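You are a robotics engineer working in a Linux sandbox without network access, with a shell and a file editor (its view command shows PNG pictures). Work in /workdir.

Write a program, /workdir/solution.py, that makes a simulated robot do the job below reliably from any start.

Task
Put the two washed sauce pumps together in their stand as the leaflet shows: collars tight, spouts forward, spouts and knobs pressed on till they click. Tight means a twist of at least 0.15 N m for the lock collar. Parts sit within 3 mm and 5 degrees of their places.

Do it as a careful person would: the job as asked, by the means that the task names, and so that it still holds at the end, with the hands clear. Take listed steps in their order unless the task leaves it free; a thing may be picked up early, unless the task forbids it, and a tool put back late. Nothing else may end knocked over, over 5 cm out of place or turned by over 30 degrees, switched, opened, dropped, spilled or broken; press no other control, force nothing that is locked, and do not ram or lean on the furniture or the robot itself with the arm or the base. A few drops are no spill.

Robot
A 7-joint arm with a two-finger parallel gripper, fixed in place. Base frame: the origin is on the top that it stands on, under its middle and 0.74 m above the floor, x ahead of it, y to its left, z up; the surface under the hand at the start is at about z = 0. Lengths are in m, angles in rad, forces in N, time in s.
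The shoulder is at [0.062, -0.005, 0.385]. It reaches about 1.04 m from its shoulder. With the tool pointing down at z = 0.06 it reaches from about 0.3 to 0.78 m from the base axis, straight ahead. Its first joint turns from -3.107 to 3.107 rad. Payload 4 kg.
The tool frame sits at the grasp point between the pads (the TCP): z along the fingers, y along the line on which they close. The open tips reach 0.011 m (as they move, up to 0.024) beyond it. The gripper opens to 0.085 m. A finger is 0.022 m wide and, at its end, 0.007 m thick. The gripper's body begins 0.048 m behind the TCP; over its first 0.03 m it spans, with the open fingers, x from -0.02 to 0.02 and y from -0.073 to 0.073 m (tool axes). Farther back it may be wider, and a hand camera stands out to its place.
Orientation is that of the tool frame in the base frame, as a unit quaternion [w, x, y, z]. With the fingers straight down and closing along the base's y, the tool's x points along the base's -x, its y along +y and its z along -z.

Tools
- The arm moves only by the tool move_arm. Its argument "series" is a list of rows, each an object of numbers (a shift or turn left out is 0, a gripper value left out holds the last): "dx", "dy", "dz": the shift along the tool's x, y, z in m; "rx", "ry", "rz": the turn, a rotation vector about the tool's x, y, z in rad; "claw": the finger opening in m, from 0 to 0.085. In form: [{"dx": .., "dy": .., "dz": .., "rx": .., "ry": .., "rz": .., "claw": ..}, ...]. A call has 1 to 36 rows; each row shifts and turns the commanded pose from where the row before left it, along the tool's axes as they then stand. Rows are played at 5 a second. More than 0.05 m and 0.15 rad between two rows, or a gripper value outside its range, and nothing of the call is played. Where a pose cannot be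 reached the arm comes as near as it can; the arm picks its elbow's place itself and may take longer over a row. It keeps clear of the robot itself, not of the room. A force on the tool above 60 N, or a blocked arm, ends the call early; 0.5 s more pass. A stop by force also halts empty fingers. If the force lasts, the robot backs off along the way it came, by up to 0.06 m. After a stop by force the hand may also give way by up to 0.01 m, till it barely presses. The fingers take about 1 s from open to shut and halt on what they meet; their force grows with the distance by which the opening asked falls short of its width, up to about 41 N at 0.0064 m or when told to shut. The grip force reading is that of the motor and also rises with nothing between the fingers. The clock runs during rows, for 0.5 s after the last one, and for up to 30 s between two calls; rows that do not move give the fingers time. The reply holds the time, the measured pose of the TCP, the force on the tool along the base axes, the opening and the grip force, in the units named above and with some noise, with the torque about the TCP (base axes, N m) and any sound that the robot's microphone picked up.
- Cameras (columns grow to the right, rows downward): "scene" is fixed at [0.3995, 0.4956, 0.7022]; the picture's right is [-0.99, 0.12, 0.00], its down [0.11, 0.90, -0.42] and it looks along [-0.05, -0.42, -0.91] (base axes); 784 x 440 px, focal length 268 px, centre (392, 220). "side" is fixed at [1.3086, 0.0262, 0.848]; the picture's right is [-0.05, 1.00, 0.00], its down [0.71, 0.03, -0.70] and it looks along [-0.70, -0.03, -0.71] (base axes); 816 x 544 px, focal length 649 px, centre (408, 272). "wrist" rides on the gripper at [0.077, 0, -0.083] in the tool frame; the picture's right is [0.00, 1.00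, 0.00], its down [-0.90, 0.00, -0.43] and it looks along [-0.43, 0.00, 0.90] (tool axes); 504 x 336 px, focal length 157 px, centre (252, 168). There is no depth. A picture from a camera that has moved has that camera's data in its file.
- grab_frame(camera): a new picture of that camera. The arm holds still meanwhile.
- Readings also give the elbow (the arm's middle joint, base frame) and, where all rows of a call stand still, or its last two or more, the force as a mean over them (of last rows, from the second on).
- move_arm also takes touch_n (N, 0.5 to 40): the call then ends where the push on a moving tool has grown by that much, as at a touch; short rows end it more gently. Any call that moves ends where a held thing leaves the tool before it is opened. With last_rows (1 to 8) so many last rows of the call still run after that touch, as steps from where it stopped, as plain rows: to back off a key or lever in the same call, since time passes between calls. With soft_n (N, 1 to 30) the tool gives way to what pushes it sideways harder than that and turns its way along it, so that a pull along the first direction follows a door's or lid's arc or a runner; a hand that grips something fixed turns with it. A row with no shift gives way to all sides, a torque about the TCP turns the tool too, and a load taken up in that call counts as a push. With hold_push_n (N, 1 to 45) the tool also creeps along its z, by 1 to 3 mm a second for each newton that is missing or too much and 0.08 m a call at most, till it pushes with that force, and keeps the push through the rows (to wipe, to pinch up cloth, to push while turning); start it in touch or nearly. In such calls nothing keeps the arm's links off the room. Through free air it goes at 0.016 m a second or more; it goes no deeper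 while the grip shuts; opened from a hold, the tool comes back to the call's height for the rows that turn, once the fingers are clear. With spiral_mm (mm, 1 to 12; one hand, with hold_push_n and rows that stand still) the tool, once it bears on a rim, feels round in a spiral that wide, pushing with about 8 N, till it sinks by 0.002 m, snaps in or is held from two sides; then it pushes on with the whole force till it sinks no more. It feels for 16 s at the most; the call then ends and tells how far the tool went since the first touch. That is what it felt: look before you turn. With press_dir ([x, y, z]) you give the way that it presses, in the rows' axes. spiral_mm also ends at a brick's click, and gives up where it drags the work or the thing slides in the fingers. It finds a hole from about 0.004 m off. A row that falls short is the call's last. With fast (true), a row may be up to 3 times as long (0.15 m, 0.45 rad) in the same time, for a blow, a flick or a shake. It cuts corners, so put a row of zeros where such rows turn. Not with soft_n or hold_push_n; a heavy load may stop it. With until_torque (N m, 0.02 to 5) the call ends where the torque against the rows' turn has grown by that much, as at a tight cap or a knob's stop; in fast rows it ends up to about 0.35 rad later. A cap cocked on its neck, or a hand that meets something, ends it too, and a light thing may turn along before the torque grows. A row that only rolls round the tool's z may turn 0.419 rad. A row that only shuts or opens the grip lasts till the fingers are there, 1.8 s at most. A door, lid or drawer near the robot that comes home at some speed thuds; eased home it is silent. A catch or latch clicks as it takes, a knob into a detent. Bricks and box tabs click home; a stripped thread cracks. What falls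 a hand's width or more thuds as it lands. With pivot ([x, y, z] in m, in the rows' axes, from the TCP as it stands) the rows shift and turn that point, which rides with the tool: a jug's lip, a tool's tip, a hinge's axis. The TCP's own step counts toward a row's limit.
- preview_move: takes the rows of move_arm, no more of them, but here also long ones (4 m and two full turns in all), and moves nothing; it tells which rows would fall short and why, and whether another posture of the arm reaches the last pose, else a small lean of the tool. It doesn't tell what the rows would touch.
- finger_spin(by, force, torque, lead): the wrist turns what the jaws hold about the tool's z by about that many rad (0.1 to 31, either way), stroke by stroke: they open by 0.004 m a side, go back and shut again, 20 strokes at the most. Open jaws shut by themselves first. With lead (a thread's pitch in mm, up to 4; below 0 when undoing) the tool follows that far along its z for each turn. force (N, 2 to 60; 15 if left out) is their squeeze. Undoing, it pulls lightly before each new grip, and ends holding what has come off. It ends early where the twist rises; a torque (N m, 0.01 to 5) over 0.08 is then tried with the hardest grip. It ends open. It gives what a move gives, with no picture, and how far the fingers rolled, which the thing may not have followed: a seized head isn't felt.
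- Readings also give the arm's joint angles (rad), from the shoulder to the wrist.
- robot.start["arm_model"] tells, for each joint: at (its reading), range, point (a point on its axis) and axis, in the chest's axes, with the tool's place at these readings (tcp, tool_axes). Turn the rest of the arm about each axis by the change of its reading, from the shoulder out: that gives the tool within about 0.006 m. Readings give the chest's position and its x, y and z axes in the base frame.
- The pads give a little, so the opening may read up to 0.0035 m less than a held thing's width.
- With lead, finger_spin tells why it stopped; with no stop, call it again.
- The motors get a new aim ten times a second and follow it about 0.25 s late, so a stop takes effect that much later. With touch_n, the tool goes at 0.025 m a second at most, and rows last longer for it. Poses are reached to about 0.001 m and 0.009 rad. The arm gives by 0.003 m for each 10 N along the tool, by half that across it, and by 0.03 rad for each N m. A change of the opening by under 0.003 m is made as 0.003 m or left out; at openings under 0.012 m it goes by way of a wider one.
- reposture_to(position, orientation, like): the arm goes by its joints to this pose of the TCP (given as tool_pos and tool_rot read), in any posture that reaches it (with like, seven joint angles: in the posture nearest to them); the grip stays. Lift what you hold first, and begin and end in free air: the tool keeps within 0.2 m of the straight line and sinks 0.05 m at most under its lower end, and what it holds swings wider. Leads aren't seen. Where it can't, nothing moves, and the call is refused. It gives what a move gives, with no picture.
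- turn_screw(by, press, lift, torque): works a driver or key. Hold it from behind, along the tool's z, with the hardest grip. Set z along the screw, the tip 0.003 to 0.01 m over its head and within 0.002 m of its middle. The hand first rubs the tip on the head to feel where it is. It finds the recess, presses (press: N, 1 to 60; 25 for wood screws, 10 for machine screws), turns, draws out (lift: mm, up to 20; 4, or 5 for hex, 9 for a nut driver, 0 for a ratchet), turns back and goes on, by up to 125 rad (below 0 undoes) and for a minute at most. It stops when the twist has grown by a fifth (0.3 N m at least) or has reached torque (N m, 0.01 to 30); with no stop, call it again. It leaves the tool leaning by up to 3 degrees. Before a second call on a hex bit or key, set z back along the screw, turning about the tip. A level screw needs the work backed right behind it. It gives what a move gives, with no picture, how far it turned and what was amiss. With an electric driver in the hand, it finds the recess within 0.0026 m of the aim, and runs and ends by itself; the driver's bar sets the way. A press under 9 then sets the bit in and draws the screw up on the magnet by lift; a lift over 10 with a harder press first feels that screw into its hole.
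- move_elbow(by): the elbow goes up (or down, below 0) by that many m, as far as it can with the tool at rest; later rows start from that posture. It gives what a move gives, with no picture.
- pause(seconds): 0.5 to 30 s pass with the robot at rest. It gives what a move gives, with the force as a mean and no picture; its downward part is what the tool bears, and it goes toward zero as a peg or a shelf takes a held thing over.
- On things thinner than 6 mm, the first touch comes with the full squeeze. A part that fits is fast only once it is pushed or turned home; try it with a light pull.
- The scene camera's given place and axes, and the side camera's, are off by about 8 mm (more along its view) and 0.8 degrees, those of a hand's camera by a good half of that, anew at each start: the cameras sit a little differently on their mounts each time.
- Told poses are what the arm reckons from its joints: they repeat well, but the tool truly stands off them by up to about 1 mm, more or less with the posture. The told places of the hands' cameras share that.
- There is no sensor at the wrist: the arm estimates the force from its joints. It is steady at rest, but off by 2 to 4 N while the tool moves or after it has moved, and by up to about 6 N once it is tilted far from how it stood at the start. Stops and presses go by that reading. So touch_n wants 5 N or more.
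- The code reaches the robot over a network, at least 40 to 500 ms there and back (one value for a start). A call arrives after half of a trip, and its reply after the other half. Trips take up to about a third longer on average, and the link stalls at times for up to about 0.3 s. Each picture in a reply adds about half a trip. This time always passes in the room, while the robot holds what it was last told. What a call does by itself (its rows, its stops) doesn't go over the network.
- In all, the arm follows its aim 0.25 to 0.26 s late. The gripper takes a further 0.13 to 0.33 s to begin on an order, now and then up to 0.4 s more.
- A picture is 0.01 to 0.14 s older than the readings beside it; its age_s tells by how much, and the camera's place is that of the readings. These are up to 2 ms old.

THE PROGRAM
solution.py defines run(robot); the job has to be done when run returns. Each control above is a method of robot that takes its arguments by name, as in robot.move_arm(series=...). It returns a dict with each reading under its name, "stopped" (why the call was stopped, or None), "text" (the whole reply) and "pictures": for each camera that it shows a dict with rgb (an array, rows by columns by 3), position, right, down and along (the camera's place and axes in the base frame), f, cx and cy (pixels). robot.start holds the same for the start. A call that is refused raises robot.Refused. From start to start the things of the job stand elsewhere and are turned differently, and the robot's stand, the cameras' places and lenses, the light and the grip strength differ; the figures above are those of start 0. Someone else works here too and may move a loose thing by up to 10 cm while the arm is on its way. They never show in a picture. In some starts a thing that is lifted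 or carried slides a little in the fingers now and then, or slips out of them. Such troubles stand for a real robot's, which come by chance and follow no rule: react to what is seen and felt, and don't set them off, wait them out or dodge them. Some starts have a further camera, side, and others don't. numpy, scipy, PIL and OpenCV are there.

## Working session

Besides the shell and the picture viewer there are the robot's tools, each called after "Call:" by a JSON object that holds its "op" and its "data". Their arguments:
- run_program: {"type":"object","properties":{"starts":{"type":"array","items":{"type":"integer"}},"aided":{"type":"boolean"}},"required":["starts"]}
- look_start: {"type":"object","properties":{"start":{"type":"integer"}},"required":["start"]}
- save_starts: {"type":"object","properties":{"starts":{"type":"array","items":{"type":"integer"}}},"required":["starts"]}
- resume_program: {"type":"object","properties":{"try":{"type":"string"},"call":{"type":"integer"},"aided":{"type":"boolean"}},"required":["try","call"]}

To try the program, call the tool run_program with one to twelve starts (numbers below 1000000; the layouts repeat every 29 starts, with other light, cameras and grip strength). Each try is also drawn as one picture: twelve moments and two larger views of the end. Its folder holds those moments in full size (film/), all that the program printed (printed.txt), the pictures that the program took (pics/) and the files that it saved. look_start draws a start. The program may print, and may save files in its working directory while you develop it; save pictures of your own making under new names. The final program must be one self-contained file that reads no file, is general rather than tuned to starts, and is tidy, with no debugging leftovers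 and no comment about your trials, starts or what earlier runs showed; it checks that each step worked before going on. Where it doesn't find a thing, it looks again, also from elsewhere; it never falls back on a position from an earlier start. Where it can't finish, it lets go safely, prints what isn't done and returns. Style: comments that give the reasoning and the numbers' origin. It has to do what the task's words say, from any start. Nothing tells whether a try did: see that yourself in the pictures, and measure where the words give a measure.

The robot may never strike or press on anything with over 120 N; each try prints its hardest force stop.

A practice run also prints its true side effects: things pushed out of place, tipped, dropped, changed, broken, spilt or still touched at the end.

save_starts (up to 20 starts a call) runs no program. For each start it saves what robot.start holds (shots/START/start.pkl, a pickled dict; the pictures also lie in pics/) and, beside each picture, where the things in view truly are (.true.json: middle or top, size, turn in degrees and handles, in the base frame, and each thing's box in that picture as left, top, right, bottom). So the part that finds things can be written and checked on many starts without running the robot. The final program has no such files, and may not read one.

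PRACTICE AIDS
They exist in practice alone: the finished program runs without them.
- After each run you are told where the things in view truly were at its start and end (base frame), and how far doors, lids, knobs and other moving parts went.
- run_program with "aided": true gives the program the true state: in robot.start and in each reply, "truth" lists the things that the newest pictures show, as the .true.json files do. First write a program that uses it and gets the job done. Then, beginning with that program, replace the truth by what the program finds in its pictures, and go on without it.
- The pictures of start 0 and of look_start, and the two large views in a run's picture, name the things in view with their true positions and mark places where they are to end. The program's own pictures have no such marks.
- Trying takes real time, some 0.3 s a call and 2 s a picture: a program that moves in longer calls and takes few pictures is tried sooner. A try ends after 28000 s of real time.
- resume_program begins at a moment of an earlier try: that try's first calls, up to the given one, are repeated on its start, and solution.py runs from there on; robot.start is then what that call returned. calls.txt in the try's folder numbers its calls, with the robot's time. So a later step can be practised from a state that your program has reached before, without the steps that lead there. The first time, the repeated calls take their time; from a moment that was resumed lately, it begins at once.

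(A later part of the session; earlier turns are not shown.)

Call:
{"op": "run_program", "data": {"starts": [176,183,187,188,192,193,195,196], "aided": true}}

```text
start 176: the program ran to its end; ended at 1736 s after 969 calls; force stops 0; side effects: none; picture: runs/038_start176/film.png
truly, at the start (base frame, m): sauce jar middle [0.323, -0.813, 0.058], turned -80.0 degrees; pump cover middle [0.529, -0.478, 0.055], turned -77.0 degrees; valve ball middle [0.331, -0.183, 0.017], turned -15.0 degrees; pump plunger middle [0.29, -0.223, 0.077], turned -90.0 degrees; portion ring middle [0.268, -0.366, 0.008], turned 52.0 degrees; outlet valve middle [0.558, -0.315, 0.011], turned 74.0 degrees; sauce jar middle [0.487, -0.802, 0.061], turned -69.0 degrees; pump cover middle [0.318, -0.604, 0.063], turned 84.0 degrees; valve ball middle [0.559, -0.003, 0.009], turned -104.0 degrees; pump plunger middle [0.29, -0.164, 0.077], turned -90.0 degrees; portion ring middle [0.309, -0.095, 0.016], turned -32.0 degrees; outlet valve middle [0.355, -0.269, 0.011], turned 128.0 degrees; lock collar middle [0.45, -0.143, 0.017], turned -90.0 degrees; ketchup knob middle [0.45, -0.07, 0.021], turned -90.0 degrees; sauce spout middle [0.427, -0.014, 0.015], turned 121.0 degrees; lock collar middle [0.378, -0.137, 0.017], turned -90.0 degrees
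truly, at the end (base frame, m): sauce jar middle [0.385, -0.342, 0.062], turned -90.0 degrees; pump cover middle [0.386, -0.439, 0.081], turned 90.0 degrees; valve ball middle [0.368, -0.438, 0.041], turned -158.0 degrees; pump plunger middle [0.367, -0.439, 0.123], turned -105.0 degrees; portion ring middle [0.368, -0.439, 0.149], turned -170.0 degrees; outlet valve middle [0.417, -0.342, 0.131], turned 11.0 degrees; sauce jar middle [0.386, -0.439, 0.062], turned -90.0 degrees; pump cover middle [0.385, -0.341, 0.081], turned 90.0 degrees; valve ball middle [0.367, -0.342, 0.041], turned 84.0 degrees; pump plunger middle [0.366, -0.342, 0.123], turned 70.0 degrees; portion ring middle [0.366, -0.341, 0.149], turned -166.0 degrees; outlet valve middle [0.419, -0.44, 0.132], turned 46.0 degrees; lock collar middle [0.367, -0.341, 0.132], turned 54.0 degrees; ketchup knob middle [0.367, -0.439, 0.195], turned 136.0 degrees; sauce spout middle [0.443, -0.439, 0.152], turned 90.0 degrees; lock collar middle [0.368, -0.439, 0.132], turned 141.0 degrees
Trying again, as the part slipped out of the fingers.
Both pumps are assembled.

start 183: the program ran to its end; ended at 1391 s after 913 calls; force stops 0; side effects: none; picture: runs/038_start183/film.png
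truly, at the start (base frame, m): sauce jar middle [0.792, 0.078, 0.058], turned 48.0 degrees; pump cover middle [0.757, -0.288, 0.063], turned 41.0 degrees; valve ball middle [0.507, -0.061, 0.009], turned 154.0 degrees; pump plunger middle [0.433, 0.048, 0.077], turned -45.0 degrees; portion ring middle [0.631, 0.223, 0.012], turned -83.0 degrees; outlet valve middle [0.374, 0.349, 0.011], turned -44.0 degrees; sauce jar middle [0.944, -0.265, 0.054], turned 113.0 degrees; pump cover middle [0.704, -0.149, 0.063], turned 133.0 degrees; valve ball middle [0.528, 0.359, 0.009], turned 130.0 degrees; pump plunger middle [0.392, 0.089, 0.077], turned -45.0 degrees; portion ring middle [0.582, 0.271, 0.013], turned -55.0 degrees; outlet valve middle [0.545, 0.083, 0.011], turned -55.0 degrees; lock collar middle [0.49, 0.217, 0.017], turned -45.0 degrees; ketchup knob middle [0.438, 0.269, 0.021], turned -45.0 degrees; sauce spout middle [0.227, 0.21, 0.013], turned 1.0 degrees; lock collar middle [0.435, 0.171, 0.017], turned -45.0 degrees
truly, at the end (base frame, m): sauce jar middle [0.653, -0.037, 0.062], turned 135.0 degrees; pump cover middle [0.585, 0.031, 0.081], turned 135.0 degrees; valve ball middle [0.641, -0.048, 0.041], turned -62.0 degrees; pump plunger middle [0.64, -0.049, 0.123], turned -71.0 degrees; portion ring middle [0.641, -0.049, 0.149], turned -44.0 degrees; outlet valve middle [0.609, 0.054, 0.131], turned 88.0 degrees; sauce jar middle [0.586, 0.031, 0.062], turned 135.0 degrees; pump cover middle [0.653, -0.036, 0.081], turned 135.0 degrees; valve ball middle [0.573, 0.019, 0.041], turned 25.0 degrees; pump plunger middle [0.572, 0.018, 0.123], turned -71.0 degrees; portion ring middle [0.572, 0.018, 0.149], turned -43.0 degrees; outlet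 valve middle [0.677, -0.012, 0.132], turned -105.0 degrees; lock collar middle [0.572, 0.018, 0.132], turned -164.0 degrees; ketchup knob middle [0.64, -0.049, 0.195], turned 111.0 degrees; sauce spout middle [0.625, 0.071, 0.152], turned 135.0 degrees; lock collar middle [0.641, -0.048, 0.132], turned -103.0 degrees
Trying again, as the knob did not click.
Both pumps are assembled.

start 187: the program ran to its end; ended at 1248 s after 853 calls; force stops 0; side effects: none; picture: runs/038_start187/film.png
truly, at the start (base frame, m): sauce jar middle [0.881, -0.228, 0.058], turned 146.0 degrees; pump cover middle [0.597, -0.431, 0.055], turned -119.0 degrees; valve ball middle [0.206, 0.239, 0.009], turned 142.0 degrees; pump plunger middle [0.343, -0.014, 0.077], turned -44.0 degrees; portion ring middle [0.57, 0.063, 0.008], turned -102.0 degrees; outlet valve middle [0.275, 0.239, 0.011], turned -18.0 degrees; sauce jar middle [0.765, -0.127, 0.062], turned 116.0 degrees; pump cover middle [0.61, -0.188, 0.063], turned 131.0 degrees; valve ball middle [0.36, -0.119, 0.009], turned -177.0 degrees; pump plunger middle [0.3, 0.027, 0.077], turned -44.0 degrees; portion ring middle [0.294, 0.335, 0.008], turned 63.0 degrees; outlet valve middle [0.608, 0.112, 0.011], turned 124.0 degrees; lock collar middle [0.395, 0.157, 0.017], turned -44.0 degrees; ketchup knob middle [0.342, 0.207, 0.021], turned -44.0 degrees; sauce spout middle [0.495, 0.138, 0.02], turned 76.0 degrees; lock collar middle [0.341, 0.109, 0.017], turned -44.0 degrees
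truly, at the end (base frame, m): sauce jar middle [0.48, -0.005, 0.062], turned -45.0 degrees; pump cover middle [0.48, -0.004, 0.081], turned 135.0 degrees; valve ball middle [0.467, -0.017, 0.041], turned 87.0 degrees; pump plunger middle [0.536, -0.086, 0.123], turned -39.0 degrees; portion ring middle [0.536, -0.086, 0.149], turned 66.0 degrees; outlet valve middle [0.503, 0.019, 0.131], turned -129.0 degrees; sauce jar middle [0.548, -0.073, 0.062], turned 135.0 degrees; pump cover middle [0.548, -0.073, 0.081], turned 136.0 degrees; valve ball middle [0.536, -0.086, 0.041], turned 36.0 degrees; pump plunger middle [0.467, -0.017, 0.123], turned 41.0 degrees; portion ring middle [0.467, -0.017, 0.149], turned 154.0 degrees; outlet valve middle [0.57, -0.049, 0.131], turned 75.0 degrees; lock collar middle [0.468, -0.017, 0.132], turned 76.0 degrees; ketchup knob middle [0.536, -0.086, 0.195], turned 164.0 degrees; sauce spout middle [0.587, -0.032, 0.152], turned 137.0 degrees; lock collar middle [0.535, -0.086, 0.132], turned -101.0 degrees
Both pumps are assembled.

start 188: the program ran to its end; ended at 1680 s after 1059 calls; force stops 0; side effects: none; picture: runs/038_start188/film.png
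truly, at the start (base frame, m): sauce jar middle [0.482, -0.688, 0.062], turned 26.0 degrees; pump cover middle [0.174, -0.771, 0.029], turned 79.0 degrees; valve ball middle [0.524, -0.388, 0.009], turned -150.0 degrees; pump plunger middle [0.24, -0.173, 0.077], turned -90.0 degrees; portion ring middle [0.419, 0.101, 0.008], turned 134.0 degrees; outlet valve middle [0.265, -0.215, 0.011], turned 8.0 degrees; sauce jar middle [0.483, -0.47, 0.06], turned 3.0 degrees; pump cover middle [0.207, -0.418, 0.055], turned 171.0 degrees; valve ball middle [0.213, -0.233, 0.009], turned 76.0 degrees; pump plunger middle [0.24, -0.114, 0.077], turned -90.0 degrees; portion ring middle [0.222, -0.3, 0.008], turned 72.0 degrees; outlet valve middle [0.514, -0.084, 0.011], turned -47.0 degrees; lock collar middle [0.4, -0.093, 0.017], turned -90.0 degrees; ketchup knob middle [0.4, -0.02, 0.021], turned -90.0 degrees; sauce spout middle [0.459, -0.303, 0.013], turned 14.0 degrees; lock collar middle [0.338, -0.065, 0.017], turned -87.0 degrees
truly, at the end (base frame, m): sauce jar middle [0.336, -0.292, 0.062], turned 90.0 degrees; pump cover middle [0.336, -0.292, 0.081], turned 91.0 degrees; valve ball middle [0.318, -0.292, 0.041], turned 133.0 degrees; pump plunger middle [0.316, -0.389, 0.123], turned -141.0 degrees; portion ring middle [0.318, -0.292, 0.149], turned 61.0 degrees; outlet valve middle [0.368, -0.389, 0.131], turned 97.0 degrees; sauce jar middle [0.336, -0.389, 0.062], turned 90.0 degrees; pump cover middle [0.335, -0.389, 0.081], turned 89.0 degrees; valve ball middle [0.318, -0.39, 0.041], turned 33.0 degrees; pump plunger middle [0.318, -0.292, 0.123], turned 106.0 degrees; portion ring middle [0.317, -0.389, 0.149], turned 112.0 degrees; outlet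 valve middle [0.37, -0.291, 0.131], turned -102.0 degrees; lock collar middle [0.317, -0.389, 0.132], turned 130.0 degrees; ketchup knob middle [0.316, -0.389, 0.195], turned 139.0 degrees; sauce spout middle [0.392, -0.389, 0.152], turned 90.0 degrees; lock collar middle [0.318, -0.292, 0.132], turned 14.0 degrees
Trying again, as the part slipped out of the fingers.
Both pumps are assembled.

start 192: the program ran to its end; ended at 1283 s after 923 calls; force stops 0; side effects: none; picture: runs/038_start192/film.png
truly, at the start (base frame, m): sauce jar middle [0.821, -0.36, 0.059], turned -104.0 degrees; pump cover middle [0.552, -0.375, 0.055], turned 130.0 degrees; valve ball middle [0.53, 0.229, 0.017], turned 70.0 degrees; pump plunger middle [0.398, 0.012, 0.077], turned -45.0 degrees; portion ring middle [0.654, 0.029, 0.008], turned -127.0 degrees; outlet valve middle [0.753, -0.011, 0.011], turned -155.0 degrees; sauce jar middle [0.876, -0.068, 0.059], turned -131.0 degrees; pump cover middle [0.675, -0.222, 0.063], turned 135.0 degrees; valve ball middle [0.646, 0.093, 0.009], turned 20.0 degrees; pump plunger middle [0.356, 0.054, 0.077], turned -45.0 degrees; portion ring middle [0.583, 0.113, 0.008], turned -72.0 degrees; outlet valve middle [0.266, 0.178, 0.007], turned 45.0 degrees; lock collar middle [0.455, 0.182, 0.017], turned -45.0 degrees; ketchup knob middle [0.403, 0.234, 0.021], turned -45.0 degrees; sauce spout middle [0.32, 0.098, 0.04], turned 135.0 degrees; lock collar middle [0.399, 0.135, 0.017], turned -45.0 degrees
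truly, at the end (base frame, m): sauce jar middle [0.55, -0.004, 0.062], turned -46.0 degrees; pump cover middle [0.55, -0.004, 0.081], turned 134.0 degrees; valve ball middle [0.538, -0.016, 0.041], turned -134.0 degrees; pump plunger middle [0.606, -0.085, 0.123], turned -60.0 degrees; portion ring middle [0.606, -0.085, 0.149], turned 98.0 degrees; outlet valve middle [0.642, -0.049, 0.131], turned 127.0 degrees; sauce jar middle [0.618, -0.072, 0.062], turned -45.0 degrees; pump cover middle [0.618, -0.072, 0.081], turned 135.0 degrees; valve ball middle [0.606, -0.085, 0.041], turned -132.0 degrees; pump plunger middle [0.537, -0.017, 0.123], turned 100.0 degrees; portion ring middle [0.537, -0.017, 0.149], turned -135.0 degrees; outlet valve middle [0.575, 0.018, 0.131], turned 57.0 degrees; lock collar middle [0.537, -0.016, 0.132], turned -167.0 degrees; ketchup knob middle [0.606, -0.085, 0.195], turned -158.0 degrees; sauce spout middle [0.659, -0.032, 0.152], turned 135.0 degrees; lock collar middle [0.606, -0.085, 0.132], turned 134.0 degrees
Trying again, as the cover was moved.
Both pumps are assembled.

start 193: the program ran to its end; ended at 1242 s after 873 calls; force stops 0; side effects: none; picture: runs/038_start193/film.png
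truly, at the start (base frame, m): sauce jar middle [0.886, -0.085, 0.054], turned -139.0 degrees; pump cover middle [0.866, -0.259, 0.055], turned -45.0 degrees; valve ball middle [0.419, -0.086, 0.009], turned -31.0 degrees; pump plunger middle [0.363, 0.047, 0.077], turned -45.0 degrees; portion ring middle [0.295, 0.398, 0.008], turned 91.0 degrees; outlet valve middle [0.699, 0.084, 0.011], turned 179.0 degrees; sauce jar middle [0.617, 0.141, 0.054], turned 75.0 degrees; pump cover middle [0.684, -0.094, 0.063], turned -22.0 degrees; valve ball middle [0.573, 0.257, 0.009], turned -81.0 degrees; pump plunger middle [0.321, 0.089, 0.077], turned -45.0 degrees; portion ring middle [0.393, -0.016, 0.008], turned -72.0 degrees; outlet valve middle [0.334, 0.353, 0.011], turned -104.0 degrees; lock collar middle [0.419, 0.217, 0.017], turned -45.0 degrees; ketchup knob middle [0.368, 0.269, 0.021], turned -45.0 degrees; sauce spout middle [0.284, 0.133, 0.04], turned 135.0 degrees; lock collar middle [0.364, 0.17, 0.017], turned -45.0 degrees
truly, at the end (base frame, m): sauce jar middle [0.514, 0.031, 0.062], turned -45.0 degrees; pump cover middle [0.515, 0.032, 0.081], turned 136.0 degrees; valve ball middle [0.572, -0.05, 0.041], turned -112.0 degrees; pump plunger middle [0.571, -0.05, 0.123], turned -62.0 degrees; portion ring middle [0.503, 0.019, 0.149], turned -61.0 degrees; outlet valve middle [0.607, -0.014, 0.131], turned 107.0 degrees; sauce jar middle [0.583, -0.037, 0.062], turned 135.0 degrees; pump cover middle [0.584, -0.037, 0.081], turned 135.0 degrees; valve ball middle [0.502, 0.018, 0.041], turned -172.0 degrees; pump plunger middle [0.502, 0.018, 0.123], turned 144.0 degrees; portion ring middle [0.571, -0.05, 0.149], turned -71.0 degrees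; outlet valve middle [0.538, 0.055, 0.131], turned 126.0 degrees; lock collar middle [0.502, 0.019, 0.132], turned -132.0 degrees; ketchup knob middle [0.571, -0.05, 0.195], turned -108.0 degrees; sauce spout middle [0.624, 0.004, 0.152], turned 136.0 degrees; lock collar middle [0.571, -0.05, 0.132], turned 125.0 degrees
Both pumps are assembled.

start 195: the program ran to its end; ended at 1786 s after 1150 calls; force stops 0; side effects: none; picture: runs/038_start195/film.png
truly, at the start (base frame, m): sauce jar middle [0.795, -0.249, 0.06], turned 63.0 degrees; pump cover middle [0.656, -0.414, 0.028], turned -86.0 degrees; valve ball middle [0.317, -0.075, 0.009], turned -88.0 degrees; pump plunger middle [0.287, 0.039, 0.077], turned -45.0 degrees; portion ring middle [0.358, -0.046, 0.008], turned 175.0 degrees; outlet valve middle [0.202, 0.255, 0.007], turned -137.0 degrees; sauce jar middle [0.633, 0.056, 0.054], turned -5.0 degrees; pump cover middle [0.57, -0.197, 0.063], turned 133.0 degrees; valve ball middle [0.455, 0.266, 0.009], turned 20.0 degrees; pump plunger middle [0.245, 0.081, 0.077], turned -45.0 degrees; portion ring middle [0.152, 0.098, 0.012], turned -129.0 degrees; outlet valve middle [0.48, 0.204, 0.019], turned -33.0 degrees; lock collar middle [0.344, 0.208, 0.017], turned -45.0 degrees; ketchup knob middle [0.292, 0.26, 0.021], turned -45.0 degrees; sauce spout middle [0.192, 0.388, 0.013], turned -160.0 degrees; lock collar middle [0.322, 0.136, 0.017], turned 125.0 degrees
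truly, at the end (base frame, m): sauce jar middle [0.445, 0.031, 0.062], turned 135.0 degrees; pump cover middle [0.445, 0.032, 0.081], turned 135.0 degrees; valve ball middle [0.499, -0.05, 0.041], turned 165.0 degrees; pump plunger middle [0.5, -0.051, 0.123], turned -77.0 degrees; portion ring middle [0.5, -0.05, 0.149], turned 155.0 degrees; outlet valve middle [0.468, 0.055, 0.131], turned 37.0 degrees; sauce jar middle [0.512, -0.038, 0.062], turned 135.0 degrees; pump cover middle [0.512, -0.038, 0.081], turned 135.0 degrees; valve ball middle [0.431, 0.018, 0.041], turned -119.0 degrees; pump plunger middle [0.432, 0.019, 0.123], turned 178.0 degrees; portion ring middle [0.432, 0.019, 0.149], turned -74.0 degrees; outlet valve middle [0.535, -0.015, 0.131], turned -73.0 degrees; lock collar middle [0.432, 0.019, 0.132], turned 89.0 degrees; ketchup knob middle [0.5, -0.051, 0.195], turned 46.0 degrees; sauce spout middle [0.552, 0.002, 0.152], turned 136.0 degrees; lock collar middle [0.499, -0.051, 0.132], turned 97.0 degrees
Both pumps are assembled.

start 196: the program ran to its end; ended at 1286 s after 838 calls; force stops 0; side effects: none; picture: runs/038_start196/film.png
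truly, at the start (base frame, m): sauce jar middle [0.873, -0.264, 0.059], turned -33.0 degrees; pump cover middle [0.661, 0.094, 0.055], turned -17.0 degrees; valve ball middle [0.199, 0.084, 0.009], turned -160.0 degrees; pump plunger middle [0.327, 0.083, 0.077], turned -45.0 degrees; portion ring middle [0.253, 0.461, 0.008], turned -92.0 degrees; outlet valve middle [0.264, 0.348, 0.011], turned 162.0 degrees; sauce jar middle [0.817, -0.093, 0.062], turned -131.0 degrees; pump cover middle [0.476, -0.103, 0.055], turned 47.0 degrees; valve ball middle [0.489, 0.222, 0.017], turned 123.0 degrees; pump plunger middle [0.286, 0.124, 0.077], turned -45.0 degrees; portion ring middle [0.185, 0.168, 0.016], turned 153.0 degrees; outlet valve middle [0.552, 0.161, 0.011], turned -145.0 degrees; lock collar middle [0.295, 0.252, 0.017], turned 49.0 degrees; ketchup knob middle [0.332, 0.304, 0.021], turned -45.0 degrees; sauce spout middle [0.249, 0.168, 0.04], turned 135.0 degrees; lock collar middle [0.329, 0.206, 0.017], turned -45.0 degrees
truly, at the end (base frame, m): sauce jar middle [0.48, 0.066, 0.062], turned -45.0 degrees; pump cover middle [0.48, 0.067, 0.081], turned 135.0 degrees; valve ball middle [0.468, 0.053, 0.041], turned 165.0 degrees; pump plunger middle [0.535, -0.014, 0.123], turned -74.0 degrees; portion ring middle [0.467, 0.054, 0.149], turned 100.0 degrees; outlet valve middle [0.504, 0.09, 0.131], turned 111.0 degrees; sauce jar middle [0.548, -0.002, 0.062], turned -45.0 degrees; pump cover middle [0.548, -0.001, 0.081], turned 135.0 degrees; valve ball middle [0.537, -0.014, 0.041], turned -25.0 degrees; pump plunger middle [0.467, 0.054, 0.123], turned -114.0 degrees; portion ring middle [0.535, -0.014, 0.149], turned 13.0 degrees; outlet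 valve middle [0.572, 0.023, 0.131], turned -146.0 degrees; lock collar middle [0.467, 0.054, 0.132], turned 160.0 degrees; ketchup knob middle [0.535, -0.014, 0.195], turned -80.0 degrees; sauce spout middle [0.588, 0.039, 0.152], turned 135.0 degrees; lock collar middle [0.535, -0.014, 0.132], turned 55.0 degrees
Both pumps are assembled.
```

```bash
cd /workdir && cat runs/038_start183/log.txt | cut -c1-200 | tail -90
```

```text
 561  898 p93  plan 0.7 w24 lean 13/15 open 46/36 -> cover
 566  907 p94  took ring [581.7 269.8 12.4] y-149 t29.9 err[-0.3 -1.2 -0.6] moved [-0.2 -0.1 0.3] w24.0
 566  907 p94  way 43 foot [44, 44, 44, 104, 134, 150, 180, 211, 226]
 570  911 p95  inhand ring [565.0 12.4 233.4] y-135 t0.1 err[-0.0 -0.6 -0.6] d [0.5 0.0 0.2] [-0.  -0.2  0. ] s0.55
 570  911 p95  aim mouth [-1.4 -0.8 50.0] seat [-0.2 0.1 -0.0]
 574  919 p95  short -0.2 off [0.3 0.1]
 582  927 p97  measured cover [583.7 32.0 81.1] y45 t0.2 err[-0.3 -0.0 0.1] off[0.2 0.3]
 582  927 p97  accept ring [570.9 19.2 149.3] y-135 t1.8 err[-0.1 0.2 0.3] rel [-1.5 -0.1 0.2]  b0.68
 582  927 p97 == red knob in place red  real 1131
 590  935 p99  seen red knob [438.2 268.4 21.0] y-170 t0.0 err[0.2 -0.6 0.0] b0.81
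 592  938 p99  plan 0.0 w36 lean 0/1 open 58/48 -> cover
 600  949 p100  took red knob [438.2 268.4 21.0] y-95 t0.0 err[0.2 -0.6 0.0] moved [-0.1 0.0 0.0] w35.6
 600  949 p100  way 37 foot [52, 52, 52, 52, 102, 157, 172, 202, 226]
 604  957 p101  inhand red knob [646.0 -38.8 239.7] y60 t0.5 err[-0.0 0.2 -0.3] d [0.1 0.0 0.1] [ 0. -0. -0.] s0.56
 604  957 p101  aim mouth [-0.3 -1.0 8.1] seat [1.0 -0.2 0.1]
 615  970 p101  short 0.4 off [-0.4 -0.0]
 623  979 p103  measured cover [653.3 -36.7 81.6] y45 t0.6 err[0.3 0.3 0.6] off[0.7 -0.3]
 623  979 p103  accept red knob [639.4 -49.5 196.3] y60 t0.9 err[-0.6 0.5 0.3] rel [-2.8 -0.3 -0.3]  b0.79
 623  979 p103 == knob pressed on red  real 1180
 631  989 p103 RECOVER the knob did not click
 639  999 p103 HEARD snap
 644 1005 p103 == yellow knob in place yel  real 1220
 652 1013 p105  seen yellow knob [460.1 111.1 21.0] y39 t0.0 b0.85
 654 1016 p105  plan 0.0 w36 lean 0/0 open 58/48 -> cover
 659 1024 p106  took yellow knob [459.9 111.1 21.0] y114 t0.0 moved [-0.2 -0.0 -0.0] w35.6
 659 1024 p106  way 17 foot [53, 53, 68, 98, 138, 178, 218, 226, 226]
 663 1028 p107  inhand yellow knob [572.3 30.6 238.3] y90 t0.3 d [-0.1 -0.0 -0.0] [-0. -0. -0.] s0.51
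 663 1028 p107  aim mouth [-1.2 0.1 8.0] seat [-0.0 0.8 0.0]
 674 1042 p107  short 0.8 off [0.4 -0.2]
 682 1050 p109  measured cover [583.7 32.4 81.2] y45 t0.2 err[-0.3 0.4 0.2] off[0.5 0.7]
 682 1050 p109  accept yellow knob [570.8 19.1 196.7] y90 t0.2 rel [-2.0 -0.5 0.6]  b0.78
 682 1050 p109 == knob pressed on yel  real 1269
 690 1061 p109 HEARD snap
 694 1065 p109 == valve in place red  real 1298
 702 1074 p111  seen valve [544.1 83.2 11.0] y110 t0.0 err[-0.9 0.2 0.0] b0.75
 704 1086 p111  plan 3.7 w14 lean 15/16 open 36/26 -> cover
 712 1098 p112  took valve [544.4 83.2 11.0] y-55 t0.0 err[-0.6 0.2 0.0] moved [0.1 -0.1 0.0] w13.2
 712 1098 p112  way 24 foot [46, 87, 150, 211, 211, 211, 211, 211, 163]
 716 1102 p113  inhand valve [676.5 -14.2 174.0] y-105 t0.6 err[-0.5 -0.2 -0.0] d [-0.6 -0.0 0.1] [-0.  -0.1 -0. ] s0.44
 716 1102 p113  aim mouth [0.4 -0.2 8.7] seat [0.4 -0.2 -0.0]
 726 1114 p113  short -0.1 off [0.4 0.0]
 738 1128 p115  measured cover [653.8 -37.6 81.5] y46 t0.6 err[-0.2 -0.6 0.5] off[0.5 -1.3]
 738 1128 p115  accept valve [677.1 -14.0 131.5] y-105 t0.8 err[0.1 -1.0 -0.5] rel [0.7 -0.5 0.3]  b0.63
 738 1128 p115 == valve in place yel  real 1384
 746 1137 p117  seen valve [374.3 348.7 11.0] y152 t0.0 err[0.3 -0.3 0.0] b0.79
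 748 1144 p117  plan 2.6 w14 lean 0/0 open 36/26 -> cover
 756 1154 p118  took valve [374.4 348.7 11.0] y-58 t0.0 err[0.4 -0.3 0.0] moved [0.1 -0.1 0.0] w13.2
 756 1154 p118  way 40 foot [45, 45, 45, 45, 45, 45, 85, 135, 163]
 760 1163 p119  inhand valve [607.3 64.4 174.8] y74 t0.3 err[0.3 0.4 -0.2] d [-0.5 0.0 -0.0] [-0. -0. -0.] s0.51
 760 1163 p119  aim mouth [0.4 -0.5 8.7] seat [0.4 -0.5 -0.0]
 771 1176 p119  short -1.3 off [1.0 -0.0]
 782 1190 p121  measured cover [584.1 31.7 81.3] y45 t0.2 err[-0.9 -0.3 0.3] off[0.2 -0.1]
 782 1190 p121  accept valve [608.6 54.4 132.2] y74 t1.1 err[0.6 0.4 1.2] rel [1.4 -1.2 1.1]  b0.71
 782 1190 p121 == spout forward and pressed on red  real 1461
 790 1198 p123  seen spout [316.3 171.2 39.0] y45 t0.1 b0.55
 792 1210 p123  plan 0.5 w11 lean 0/1 open 33/23 -> cover
 800 1221 p124  took spout [316.2 171.0 39.0] y45 t0.1 moved [-0.1 -0.2 0.0] w10.8
 800 1221 p124  way 32 foot [53, 53, 53, 53, 108, 158, 158, 158, 177]
 804 1226 p125  inhand spout [693.2 3.1 206.7] y46 t0.3 d [0.1 -0.1 -0.0] [ 0.   0.2 -0.3] s0.35
 804 1226 p125  aim mouth [-0.3 -0.3 21.0] seat [-0.3 -0.3 0.0]
 809 1233 p125  short 0.4 off [1.7 0.3]
 810 1235 p125 HEARD snap
 822 1249 p127  measured cover [654.1 -37.8 81.6] y45 t0.6 err[-0.9 -0.8 0.6] off[0.6 -1.6]
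 822 1249 p127  accept spout [694.1 3.4 151.3] y45 t2.0 rel [1.2 -1.0 -0.7] 0.2 b0.53
 822 1249 p127 == spout forward and pressed on yel  real 1543
 830 1260 p129  seen spout [226.0 209.7 13.1] y89 t107.7 err[-1.0 -0.3 0.1] b0.58
 832 1273 p129  plan 14.3 w30 lean 48/60 open 52/42 -> cover rest t0
 837 1282 p130  took spout [225.9 209.5 13.1] y89 t107.7 err[-1.1 -0.5 0.1] moved [-0.1 -0.2 0.0] w30.0
 837 1282 p130  way 41 foot [45, 36, 29, 49, 76, 142, 210, 230, 177]
 841 1288 p131  inhand spout [629.6 60.9 209.7] y13 t2.0 err[-0.4 -0.1 -1.3] d [-0.2 0.0 0.0] [-1.   1.8  0.6] s0.57
 841 1288 p131  aim mouth [-0.1 0.4 21.0] seat [-0.1 0.4 -0.0]
 844 1291 p132  inhand spout [630.0 60.7 207.2] y15 t0.4 err[-0.0 -0.3 -0.8] d [0.0 0.0 -0.0] [-0.2  0.1  0.1] s0.55
 844 1291 p132  aim mouth [-0.2 -0.1 21.0] seat [-0.2 -0.1 -0.0]
 849 1298 p132  short 0.8 off [0.3 -0.8]
 859 1309 p134  seen spout [632.4 61.4 151.9] y14 t2.0 err[-0.6 -0.6 -0.1] b0.58
 865 1318 p136  measured cover [583.6 31.4 81.4] y45 t0.2 err[-0.4 0.4 0.4] off[-0.3 -0.0]
 865 1318 p136  accept spout [632.6 61.2 151.1] y13 t5.2 err[-0.4 -0.8 -0.9] rel [0.5 -0.8 1.1] -31.1 b0.59
 867 1324 p136  plan 0.2 w11 lean 5/0 open 33/23 -> cover
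 875 1335 p137  took spout [632.6 61.4 151.4] y14 t6.2 err[-0.4 -0.6 -0.6] moved [-0.0 0.2 0.3] w10.8
 878 1338 p138  inhand spout [623.1 72.4 163.3] y45 t0.6 err[0.1 -0.6 -0.7] d [-0.1 -0.1 0.0] [-0.  -0.  -0.2] s0.34
 878 1338 p138  aim mouth [0.2 -0.2 11.0] seat [0.2 -0.2 -0.0]
 883 1344 p138  short 0.8 off [0.3 -0.0]
 884 1347 p138 HEARD snap
 895 1361 p140  measured cover [584.8 31.1 81.5] y45 t0.2 err[-0.2 0.1 0.5] off[0.3 -1.0]
 895 1361 p140  accept spout [624.7 70.6 151.4] y44 t1.7 err[-0.3 -0.4 -0.6] rel [0.3 -0.7 -0.7] -0.2 b0.54
 895 1361 p140 == centred at the end red  real 1668
 897 1366 p140  plan 4.2 w62 lean 45/45 open 84/74 -> cover
 911 1388 p142  measured cover [653.3 -36.6 81.2] y44 t0.1 err[0.3 -0.6 0.2] off[1.3 0.2]
 911 1388 p142 == centred at the end yel  real 1695
 913 1391 p142 end real 1696
```

```bash
cd /workdir && cat src/k_job.py
```

```text
# ---------------------------------------------------------------------------
# The job, in the leaflet's order.
# ---------------------------------------------------------------------------

NECK, NIPPLE = -17, 32
# How each part sits, in mm in the frame of the cover: x, the height of its foot, from how far
# above that it can touch what is there already, its play to each side, and from how far up it
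# finds its seat by itself.
FITTINGS = {
    JAR: (0, -18, 39, 2.5, 0),
    COVER: (0, 0, 90, 1.5, 0),
    # No finger fits into the bore: the ball is let go in its mouth, and runs down to its seat.
    BALL: (NECK, 108, 2, 3.0, 0),
    PLUNGER: (NECK, 28, 82, 0.8, 0),
    COLLAR: (NECK, 101, 64, 1.2, 0),
    RING: (NECK, 115, 50, 0.8, 2.5),
    RED_KNOB: (NECK, 157, 8, 0.8, 0),
    YELLOW_KNOB: (NECK, 157, 8, 0.8, 0),
    VALVE: (NIPPLE, 94, 8.7, 1.0, 0),
    SPOUT: (NIPPLE, 95, 21, 0.8, 0),
}
ON_THE_ROD = (COLLAR, RING, RED_KNOB, YELLOW_KNOB)
# The collar goes down by this much on its thread, whose pitch is 2.5 mm.
THREAD = 4 * MM


class Pump:
    """One bay of the stand, and the parts that are mounted in it."""

    def __init__(self, room, stand, y, knob):
        self.room, self.stand, self.knob = room, stand, knob
        self.bay = flat(0, y, 8 * MM)
        self.parts, self.offsets = {}, {}

    def place(self, kind):
        x, z, entry, play, slack = np.array(FITTINGS[kind]) * MM
        if kind is JAR:
            return Place(self.stand, self.bay, entry, play)
        if kind is COVER:
            jar = self.parts[JAR]
            forward = np.pi * (jar.T[:3, 0] @ self.stand.T[:3, 0] < 0)
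            return Place(jar, flat(0, 0, -FITTINGS[JAR][1] * MM, forward), entry, play)
        return Place(self.parts[COVER], flat(x, 0, z), entry, play, slack, 4 * MM * (kind is not BALL),
                     self.parts[PLUNGER] if kind in ON_THE_ROD else None, kind is SPOUT)

    def measure(self):
        """Look at the pump after it was touched, which may have shifted it in its bay."""
        room = self.room
        views = [room.snap()]
        point = apply(self.stand.T @ self.bay, EZ * 0.12)
        with contextlib.suppress(Trouble):
            views.append(room.look_at(point, 0.19, self.stand.T[:3, :3] @ (EZ + 0.5 * EX), views,
                                      self.parts.get(COVER)))
        if COVER in self.parts:
            fit(self.parts[COVER], views, room.others(), spread(3, 0.5, 0.2, 3), COARSE)
        for kind, offset in self.offsets.items():
            self.parts[kind].T = self.parts[COVER].T @ offset
        if PLUNGER in self.parts:
            fit(self.parts[PLUNGER], views, room.others(), spread(0.4, 0.3, 0.7, 1))
        return views

    def accept(self, thing, offset=None):
        """Count a part as mounted; from now on it goes with the cover."""
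        offset = self.seat_of(thing) if offset is None else offset
        thing.mounted, self.parts[thing.kind] = True, thing
        if thing.kind is COVER:
            self.offsets[JAR] = inv(offset)
        elif thing.kind is not JAR:
            self.offsets[thing.kind] = offset
            thing.T = self.parts[COVER].T @ offset

    def seat_of(self, thing):
        """Where a mounted thing sits in its host's frame; a spout may still point aside."""
        place = self.place(thing.kind)
        return place.offset @ turn(EZ, yaw_of(inv(place.T) @ thing.T) * (thing.kind is SPOUT))

    def sits(self, thing):
        """Whether a thing's pose is that of its place. Small parts show their lean poorly, but
        can't lean much without standing high. A loose spout hangs by up to 8 degrees."""
        kind = thing.kind
        distance, angle = apart(thing, self.place(kind).host.T @ self.seat_of(thing))
        allowed = 11 * DEG if kind is SPOUT else max(4 * DEG, 4 * MM / kind.radius)
        return distance < 5 * MM and (angle if kind.turns else tilt_of(thing.T)) < allowed

    def lost_within(self, kind, radius):
        """Whether a part of that kind went missing so near over its place."""
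        room = self.room
        return (kind in missing_parts(room) and kind in room.lost
                and norm((room.lost[kind] - self.place(kind).T[:3, 3])[:2]) < radius)

    def choose(self, kind):
        """The loose part to take next: the nearest, or its twin after two tries in vain. One that
        went missing is looked for first, lest it be in the way."""
        room, place = self.room, self.place(kind)
        if kind in missing_parts(room):
            try:
                hunt(room, kind, [place.T])
            except Trouble:
                if not room.loose(kind) or self.lost_within(kind, 0.05):
                    raise
        return min(room.loose(kind), key=lambda t: t.failures // 2 + norm(t.middle - place.T[:3, 3])
                   - 9 * (distance_between(t, place.host) < 5 * MM))

    def bring(self, kind):
        """Take a loose part of that kind to its place; by way of a rest if no one grip does it."""
        room, place, thing = self.room, self.place(kind), self.choose(kind)
        thing.failures += 1
        for _ in range(5):
            inspect(room, thing)
            if self.sits(thing):
                return thing
            plan = reach_for(room, self.ways(thing, place))
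            if plan is None:
                make_room(room, thing)
                continue
            take(room, thing, plan)
            set_down(room, plan.place, plan.release, plan.wish is place)
            if plan.wish is place:
                return thing
            thing.failures = 0
        raise Trouble(f'the {kind.name} could not be brought to its place')

    def ways(self, thing, place):
        """Plans that take a thing to its place, or to a rest on the way there; the easiest first."""
        room, kind = self.room, thing.kind
        yield from itertools.islice(itertools.takewhile(lambda plan: plan.cost < REGRIP + 2,
                                                        plans(room, thing, [place])), 4)
        if kind is SPOUT:
            # It may also go onto its nipple turned aside, where there is room for any grip.
            aside = [place.after(turn(EZ, angle * DEG), firm=False, beyond=0) for angle in range(-75, 76, 15)]
            ready = vacant(room, thing, peg_places(room) + aside)
        else:
            ready = open_places(room, thing, UPRIGHT)
        ready = list(leading_to(room, thing, ready, [place]))
        # Where the hand can't get at it the right way, it first has to be laid down another way.
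        lying = [rest for rest in all_rests(room, thing) if tilt_of(rest.T) > DEG]
        yield from sure_plans(room, thing, [place, *ready, *leading_to(room, thing, lying, ready)])

    def mount(self, kind):
        """Put a part in its place, and see that it is there."""
        if kind is BALL:
            # One that slipped right over the bore has most likely fallen in.
            self.check_ball(None if self.lost_within(BALL, 10 * MM) else self.bring(BALL))
        else:
            self.check(self.bring(kind))

    def check(self, thing):
        """Look whether a part sits in its place; a click has already told that of a push fit."""
        room, kind = self.room, thing.kind
        views, others = self.measure(), room.others(thing)
        thing.T, thing.views = swivelled(kind, thing.T, views, others), views
        fit(thing, views, others, spread(2, 3, 2, 3), COARSE)
        if kind is JAR:
            find_mouth(room, thing)
        clicked = room.arm.clicked and kind in (SPOUT, self.knob)
        if not clicked:
            if belief(thing, views, others) < 0.25:
                room.lose(thing)
                raise Trouble(f'the {kind.name} is not seen in its place')
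            if not self.sits(thing):
                raise Trouble(f'the {kind.name} does not sit right')
        self.accept(thing, inv(self.parts[COVER].T) @ thing.T if kind is SPOUT and not clicked else None)

    def check_ball(self, ball):
        """The bore is too dark to see into. The ball is in if it isn't seen anywhere round the pump."""
        room, point = self.room, self.place(BALL).T[:3, 3]
        room.things = room.others(ball)
        room.lost.pop(BALL, None)
        views = self.measure()
        stray = find_near(room, BALL, point, views, 0.16)
        room.things.append(stray or Thing(BALL, np.eye(4)))
        if stray:
            raise Trouble('the ball missed the bore')
        self.accept(room.things[-1], flat(NECK * MM, 0, 6 * MM))

    def come_over(self, height, opening):
        """Go to just above an upright pose on the pump's axis, with the fingers' tips at that
        height in the cover's frame; gives the pose."""
        room = self.room
        point = apply(self.parts[COVER].T, (NECK * MM, 0, height))
        tools = [pose(point, rot(spin * EZ) @ DOWN) for spin in SPINS]
        start = room.arm.chart()
        for tool in sorted(tools, key=lambda T: strain(T) + 0.3 * travel_cost(start, T))[:8]:
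            way = room.way_to(backed(tool, BACK_OFF), opening)
            if way and room.arm.can_follow(way + [tool]):
                room.go(way, opening)
                return tool
        raise Trouble('the hand could not get over the pump')

    def collar_height(self, views):
        """How far the collar stands above where it is tight."""
        collar, cover = self.parts[COLLAR], self.parts[COVER]
        fit(collar, views, self.room.others(), spread(0.5, 3, 0.5, 1), COARSE)
        return (inv(cover.T) @ collar.T)[2, 3] - FITTINGS[COLLAR][1] * MM + THREAD

    def tighten(self):
        """Screw the collar down with twice the twist that counts as tight."""
        room, arm, width = self.room, self.room.arm, COLLAR.holds[0][2]
        # The tips stay 5 mm above the collar's foot, and so clear of the nipple as they go round.
        tool = self.come_over(self.offsets[COLLAR][2, 3] + 5 * MM + tip_reach(width), width + 16 * MM)
        close_on(room, tool, width)
        for _ in range(2):
            tight = arm.spin(by=15, force=20, torque=0.35, lead=2.5)
            if arm.stop:
                break
        arm.jaws(width + 20 * MM)
        left_at = arm.T
        arm.follow([backed(arm.T, BACK_OFF + 0.01)], stride=0.02)
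        high = self.collar_height(self.measure())
        self.offsets[COLLAR] = flat(NECK * MM, 0, FITTINGS[COLLAR][1] * MM - THREAD + max(high, 0) * (high > 2 * MM))
        if tight and high > 2 * MM:
            # It has jammed before its seat: back it off by a turn, to start the thread anew.
            close_on(room, self.come_over((inv(self.parts[COVER].T) @ left_at)[2, 3], width + 16 * MM), width)
            arm.spin(by=-6, force=30, lead=-2.5)
            arm.jaws(width + 16 * MM)
            arm.follow([backed(arm.T, BACK_OFF + 0.01)], stride=0.02)
        if not tight or high > 2 * MM:
            raise Trouble('the collar is not tight on its seat')

    def centre(self):
        """Screwing and pressing drag the pump about in its bay. Slide it back to the middle."""
        room, arm, cover = self.room, self.room.arm, self.parts[COVER]
        home = Place(self.stand, self.bay @ up(-FITTINGS[JAR][1] * MM))
        for _ in range(2):
            goal = shifted(home.T, EZ * (cover.T[2, 3] - home.T[2, 3]))
            if norm((goal - cover.T)[:2, 3]) < 1.5 * MM and abs(wrap(yaw_of(goal) - yaw_of(cover.T))) < 2 * DEG:
                return
            stay = [Place(cover, np.eye(4), -HOVER, firm=True)]
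            plan = reach_for(room, plans(room, cover, stay, 0, along=self.parts[JAR]))
            if plan is None:
                return
            close_on(room, plan.tool, plan.hold[2])
            motion = flat(*goal[:3, 3], yaw_of(goal)) @ inv(flat(*cover.T[:3, 3], yaw_of(cover.T)))
            target = motion @ plan.tool
            # The jar lags by its play under the cover: go a little beyond, and come back.
            beyond = shifted(target, unit((goal - cover.T)[:3, 3]) * 0.7 * MM)
            arm.play([blend(arm.T, beyond, 0.5), beyond, beyond, target])
            arm.settle(target)
            back_off(room, plan.opening)
            cover.T = goal
            self.measure()

    def press_knob(self):
        """The knob takes more force than the pads hold by friction, so the shut tips push it."""
        arm = self.room.arm
        if not arm.clicked:
            top = self.offsets[self.knob][2, 3] + self.knob.points[:, 2].max()
            tool = self.come_over(top + tip_reach(0), 0.0)
            arm.follow([backed(tool, 8 * MM)], stride=0.02)
            arm.settle(backed(tool, 5 * MM))
            if arm.feel(backed(tool, -6 * MM), 7):
                arm.press(PUSHES)
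            arm.follow([backed(tool, BACK_OFF)], stride=0.02)
        if not arm.clicked:
            raise Trouble('the knob did not click')

    def fit_spout(self):
        """The spout goes on forward and is pushed home at once, if there is a grip for that.
        Otherwise it goes on pointing aside, and is turned afterwards."""
        def done():
            return self.room.arm.clicked and abs(yaw_of(self.offsets[SPOUT])) < 3.5 * DEG

        if SPOUT not in self.parts:
            self.mount(SPOUT)
        if not done():
            self.turn_spout()
        if not done():
            raise Trouble('the spout is not forward and clicked on')

    def turn_spout(self):
        """Take the spout by its tube and turn it forward. A loose one binds on its nipple, which
        is 7 mm high: it is lifted off that, though not off the valve, and then pushed home."""
        room, arm, spout = self.room, self.room.arm, self.parts[SPOUT]
        place = dataclasses.replace(self.place(SPOUT), entry=0 if arm.clicked else 11 * MM)
        angles, obstacles = np.linspace(yaw_of(self.offsets[SPOUT]), 0, 10), room.obstacles(spout)

        def swing(plan):
            return [up(place.entry) @ place.T @ turn(EZ, angle) @ inv(plan.part) @ plan.tool for angle in angles]

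        def free(plan):
            return all(np.isfinite(strain(T)) and obstacles.hand_room(T, plan.hold[2]) > MM for T in swing(plan))

        grips = plans(room, spout, [dataclasses.replace(place, entry=-HOVER, play=0)], 0)
        plan = reach_for(room, filter(free, itertools.islice(grips, 40)))
        if plan is None:
            raise Trouble('no grip on the spout was found')
        if arm.clicked:
            close_on(room, plan.tool, plan.hold[2])
            arm.follow(swing(plan))
            arm.settle(swing(plan)[-1])
            back_off(room, plan.release)
        else:
            del self.parts[SPOUT], self.offsets[SPOUT]
            spout.mounted = spout.level = False
            take(room, spout, plan, place.entry)
            arm.follow(swing(plan))
            if work_in(room, place, *take_aim(room, place)) < SEATED:
                push_home(room)
            let_go(room, plan.release)
        self.check(spout)

    def steps(self):
        """The leaflet's pictures 2 to 10, each as named steps."""
        def mounting(kind):
            return f'{kind.name} in place', functools.partial(self.mount, kind)

        return [[mounting(JAR)], [mounting(COVER)], [mounting(BALL)], [mounting(PLUNGER)],
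                [mounting(COLLAR), ('collar tight', self.tighten), ('centred', self.centre)],
                [mounting(RING)], [mounting(self.knob), ('knob pressed on', self.press_knob)],
                [mounting(VALVE)], [('spout forward and pressed on', self.fit_spout)],
                [('centred at the end', self.centre)]]


def clear_round_stand(room, pumps):
    """Once the pumps stand, the hand may not get at a small part right beside them. Such a part
    is laid aside while the stand is still empty."""
    stand, order = pumps[0].stand, list(FITTINGS)
    for thing in room.others():
        if thing.kind in order[2:] and distance_between(thing, stand) < 0.05:
            done = order[:order.index(thing.kind)]
            built = [Thing(kind, stand.T @ pump.bay @ flat(x * MM, 0, (z - FITTINGS[JAR][1]) * MM))
                     for pump in pumps for kind, (x, z, *_) in FITTINGS.items() if kind in done]
            later = easiest_lift(room, thing, [t for t in room.things if t.kind not in done] + built)
            # Where it would only be awkward later, that doesn't call for moving other things now.
            for _ in range(4 * (later > 3)):
                if move_aside(room, thing, all_rests(room, thing)) or np.isfinite(later):
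                    break
                make_room(room, thing)


def recover(room, trouble):
    """Leave the hand empty, and out from between things."""
    arm = room.arm
    # A part that has clicked on is fast, and would lift the pump with it.
    if room.held and not isinstance(trouble, Slipped) and not arm.clicked:
        try:
            put_aside(room)
        except Trouble as more:
            trouble = more
        if room.held and not isinstance(trouble, Slipped):
            # No way back: lower it to whatever is beneath.
            with contextlib.suppress(Trouble):
                arm.feel(shifted(arm.T, -EZ * arm.T[2, 3]), 7)
    if room.held:
        thing, room.held = room.held, None
        thing.T = arm.T @ room.in_hand
        room.lose(thing)
    if arm.shut:
        with contextlib.suppress(Trouble):
            arm.jaws(min(max(arm.width + 10 * MM, 0.02), 0.085))
    with contextlib.suppress(Trouble):
        for _ in range(4):
            if room.obstacles().hand_room(arm.T, arm.width) < 10 * MM:
                arm.follow([backed(arm.T, 0.03)], stride=0.02)
        if isinstance(trouble, Tangled):
            room.untangle()


def persevere(room, action, tries):
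    """Carry out a step, and after trouble start it anew. Gives the last trouble if it never worked."""
    while True:
        try:
            action()
            return None
        except Trouble as trouble:
            recover(room, trouble)
            # A search of the whole bench is thorough; two in vain are enough.
            tries -= 4 if isinstance(trouble, Missing) else 1
            if tries <= 0:
                return trouble
            print(f'Trying again, as {trouble}.')


def assemble(room, pumps):
    """Do each picture of the leaflet for both pumps. Gives what is left undone."""
    persevere(room, functools.partial(clear_round_stand, room, pumps), 3)
    steps = [(pump, *step) for picture in zip(*(pump.steps() for pump in pumps))
             for pump, some in zip(pumps, picture) for step in some]
    for number, (_, _, action) in enumerate(steps):
        trouble = persevere(room, action, 7)
        if trouble:
            return [f'{name} ({pump.knob.name} pump)' for pump, name, _ in steps[number:]], trouble
    return [], None


def run(robot):
    room = Room(robot)
    undone, trouble = ['all steps'], persevere(room, functools.partial(survey, room), 3)
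    if trouble is None:
        stand = room.of(STAND)[0]
        undone, trouble = assemble(room, [Pump(room, stand, room.ketchup, RED_KNOB),
                                          Pump(room, stand, -room.ketchup, YELLOW_KNOB)])
    # Leave the hand open, and higher than anything on the bench.
    with contextlib.suppress(Trouble):
        here = room.arm.chart()
        room.arm.follow(chart_line(here, at_height(here, max(here[2], 0.36))))
        room.arm.jaws(0.085)
    if undone:
        print(f'Stopped, as {trouble}. Not done: {", ".join(undone)}.')
    else:
        print('Both pumps are assembled.')
```

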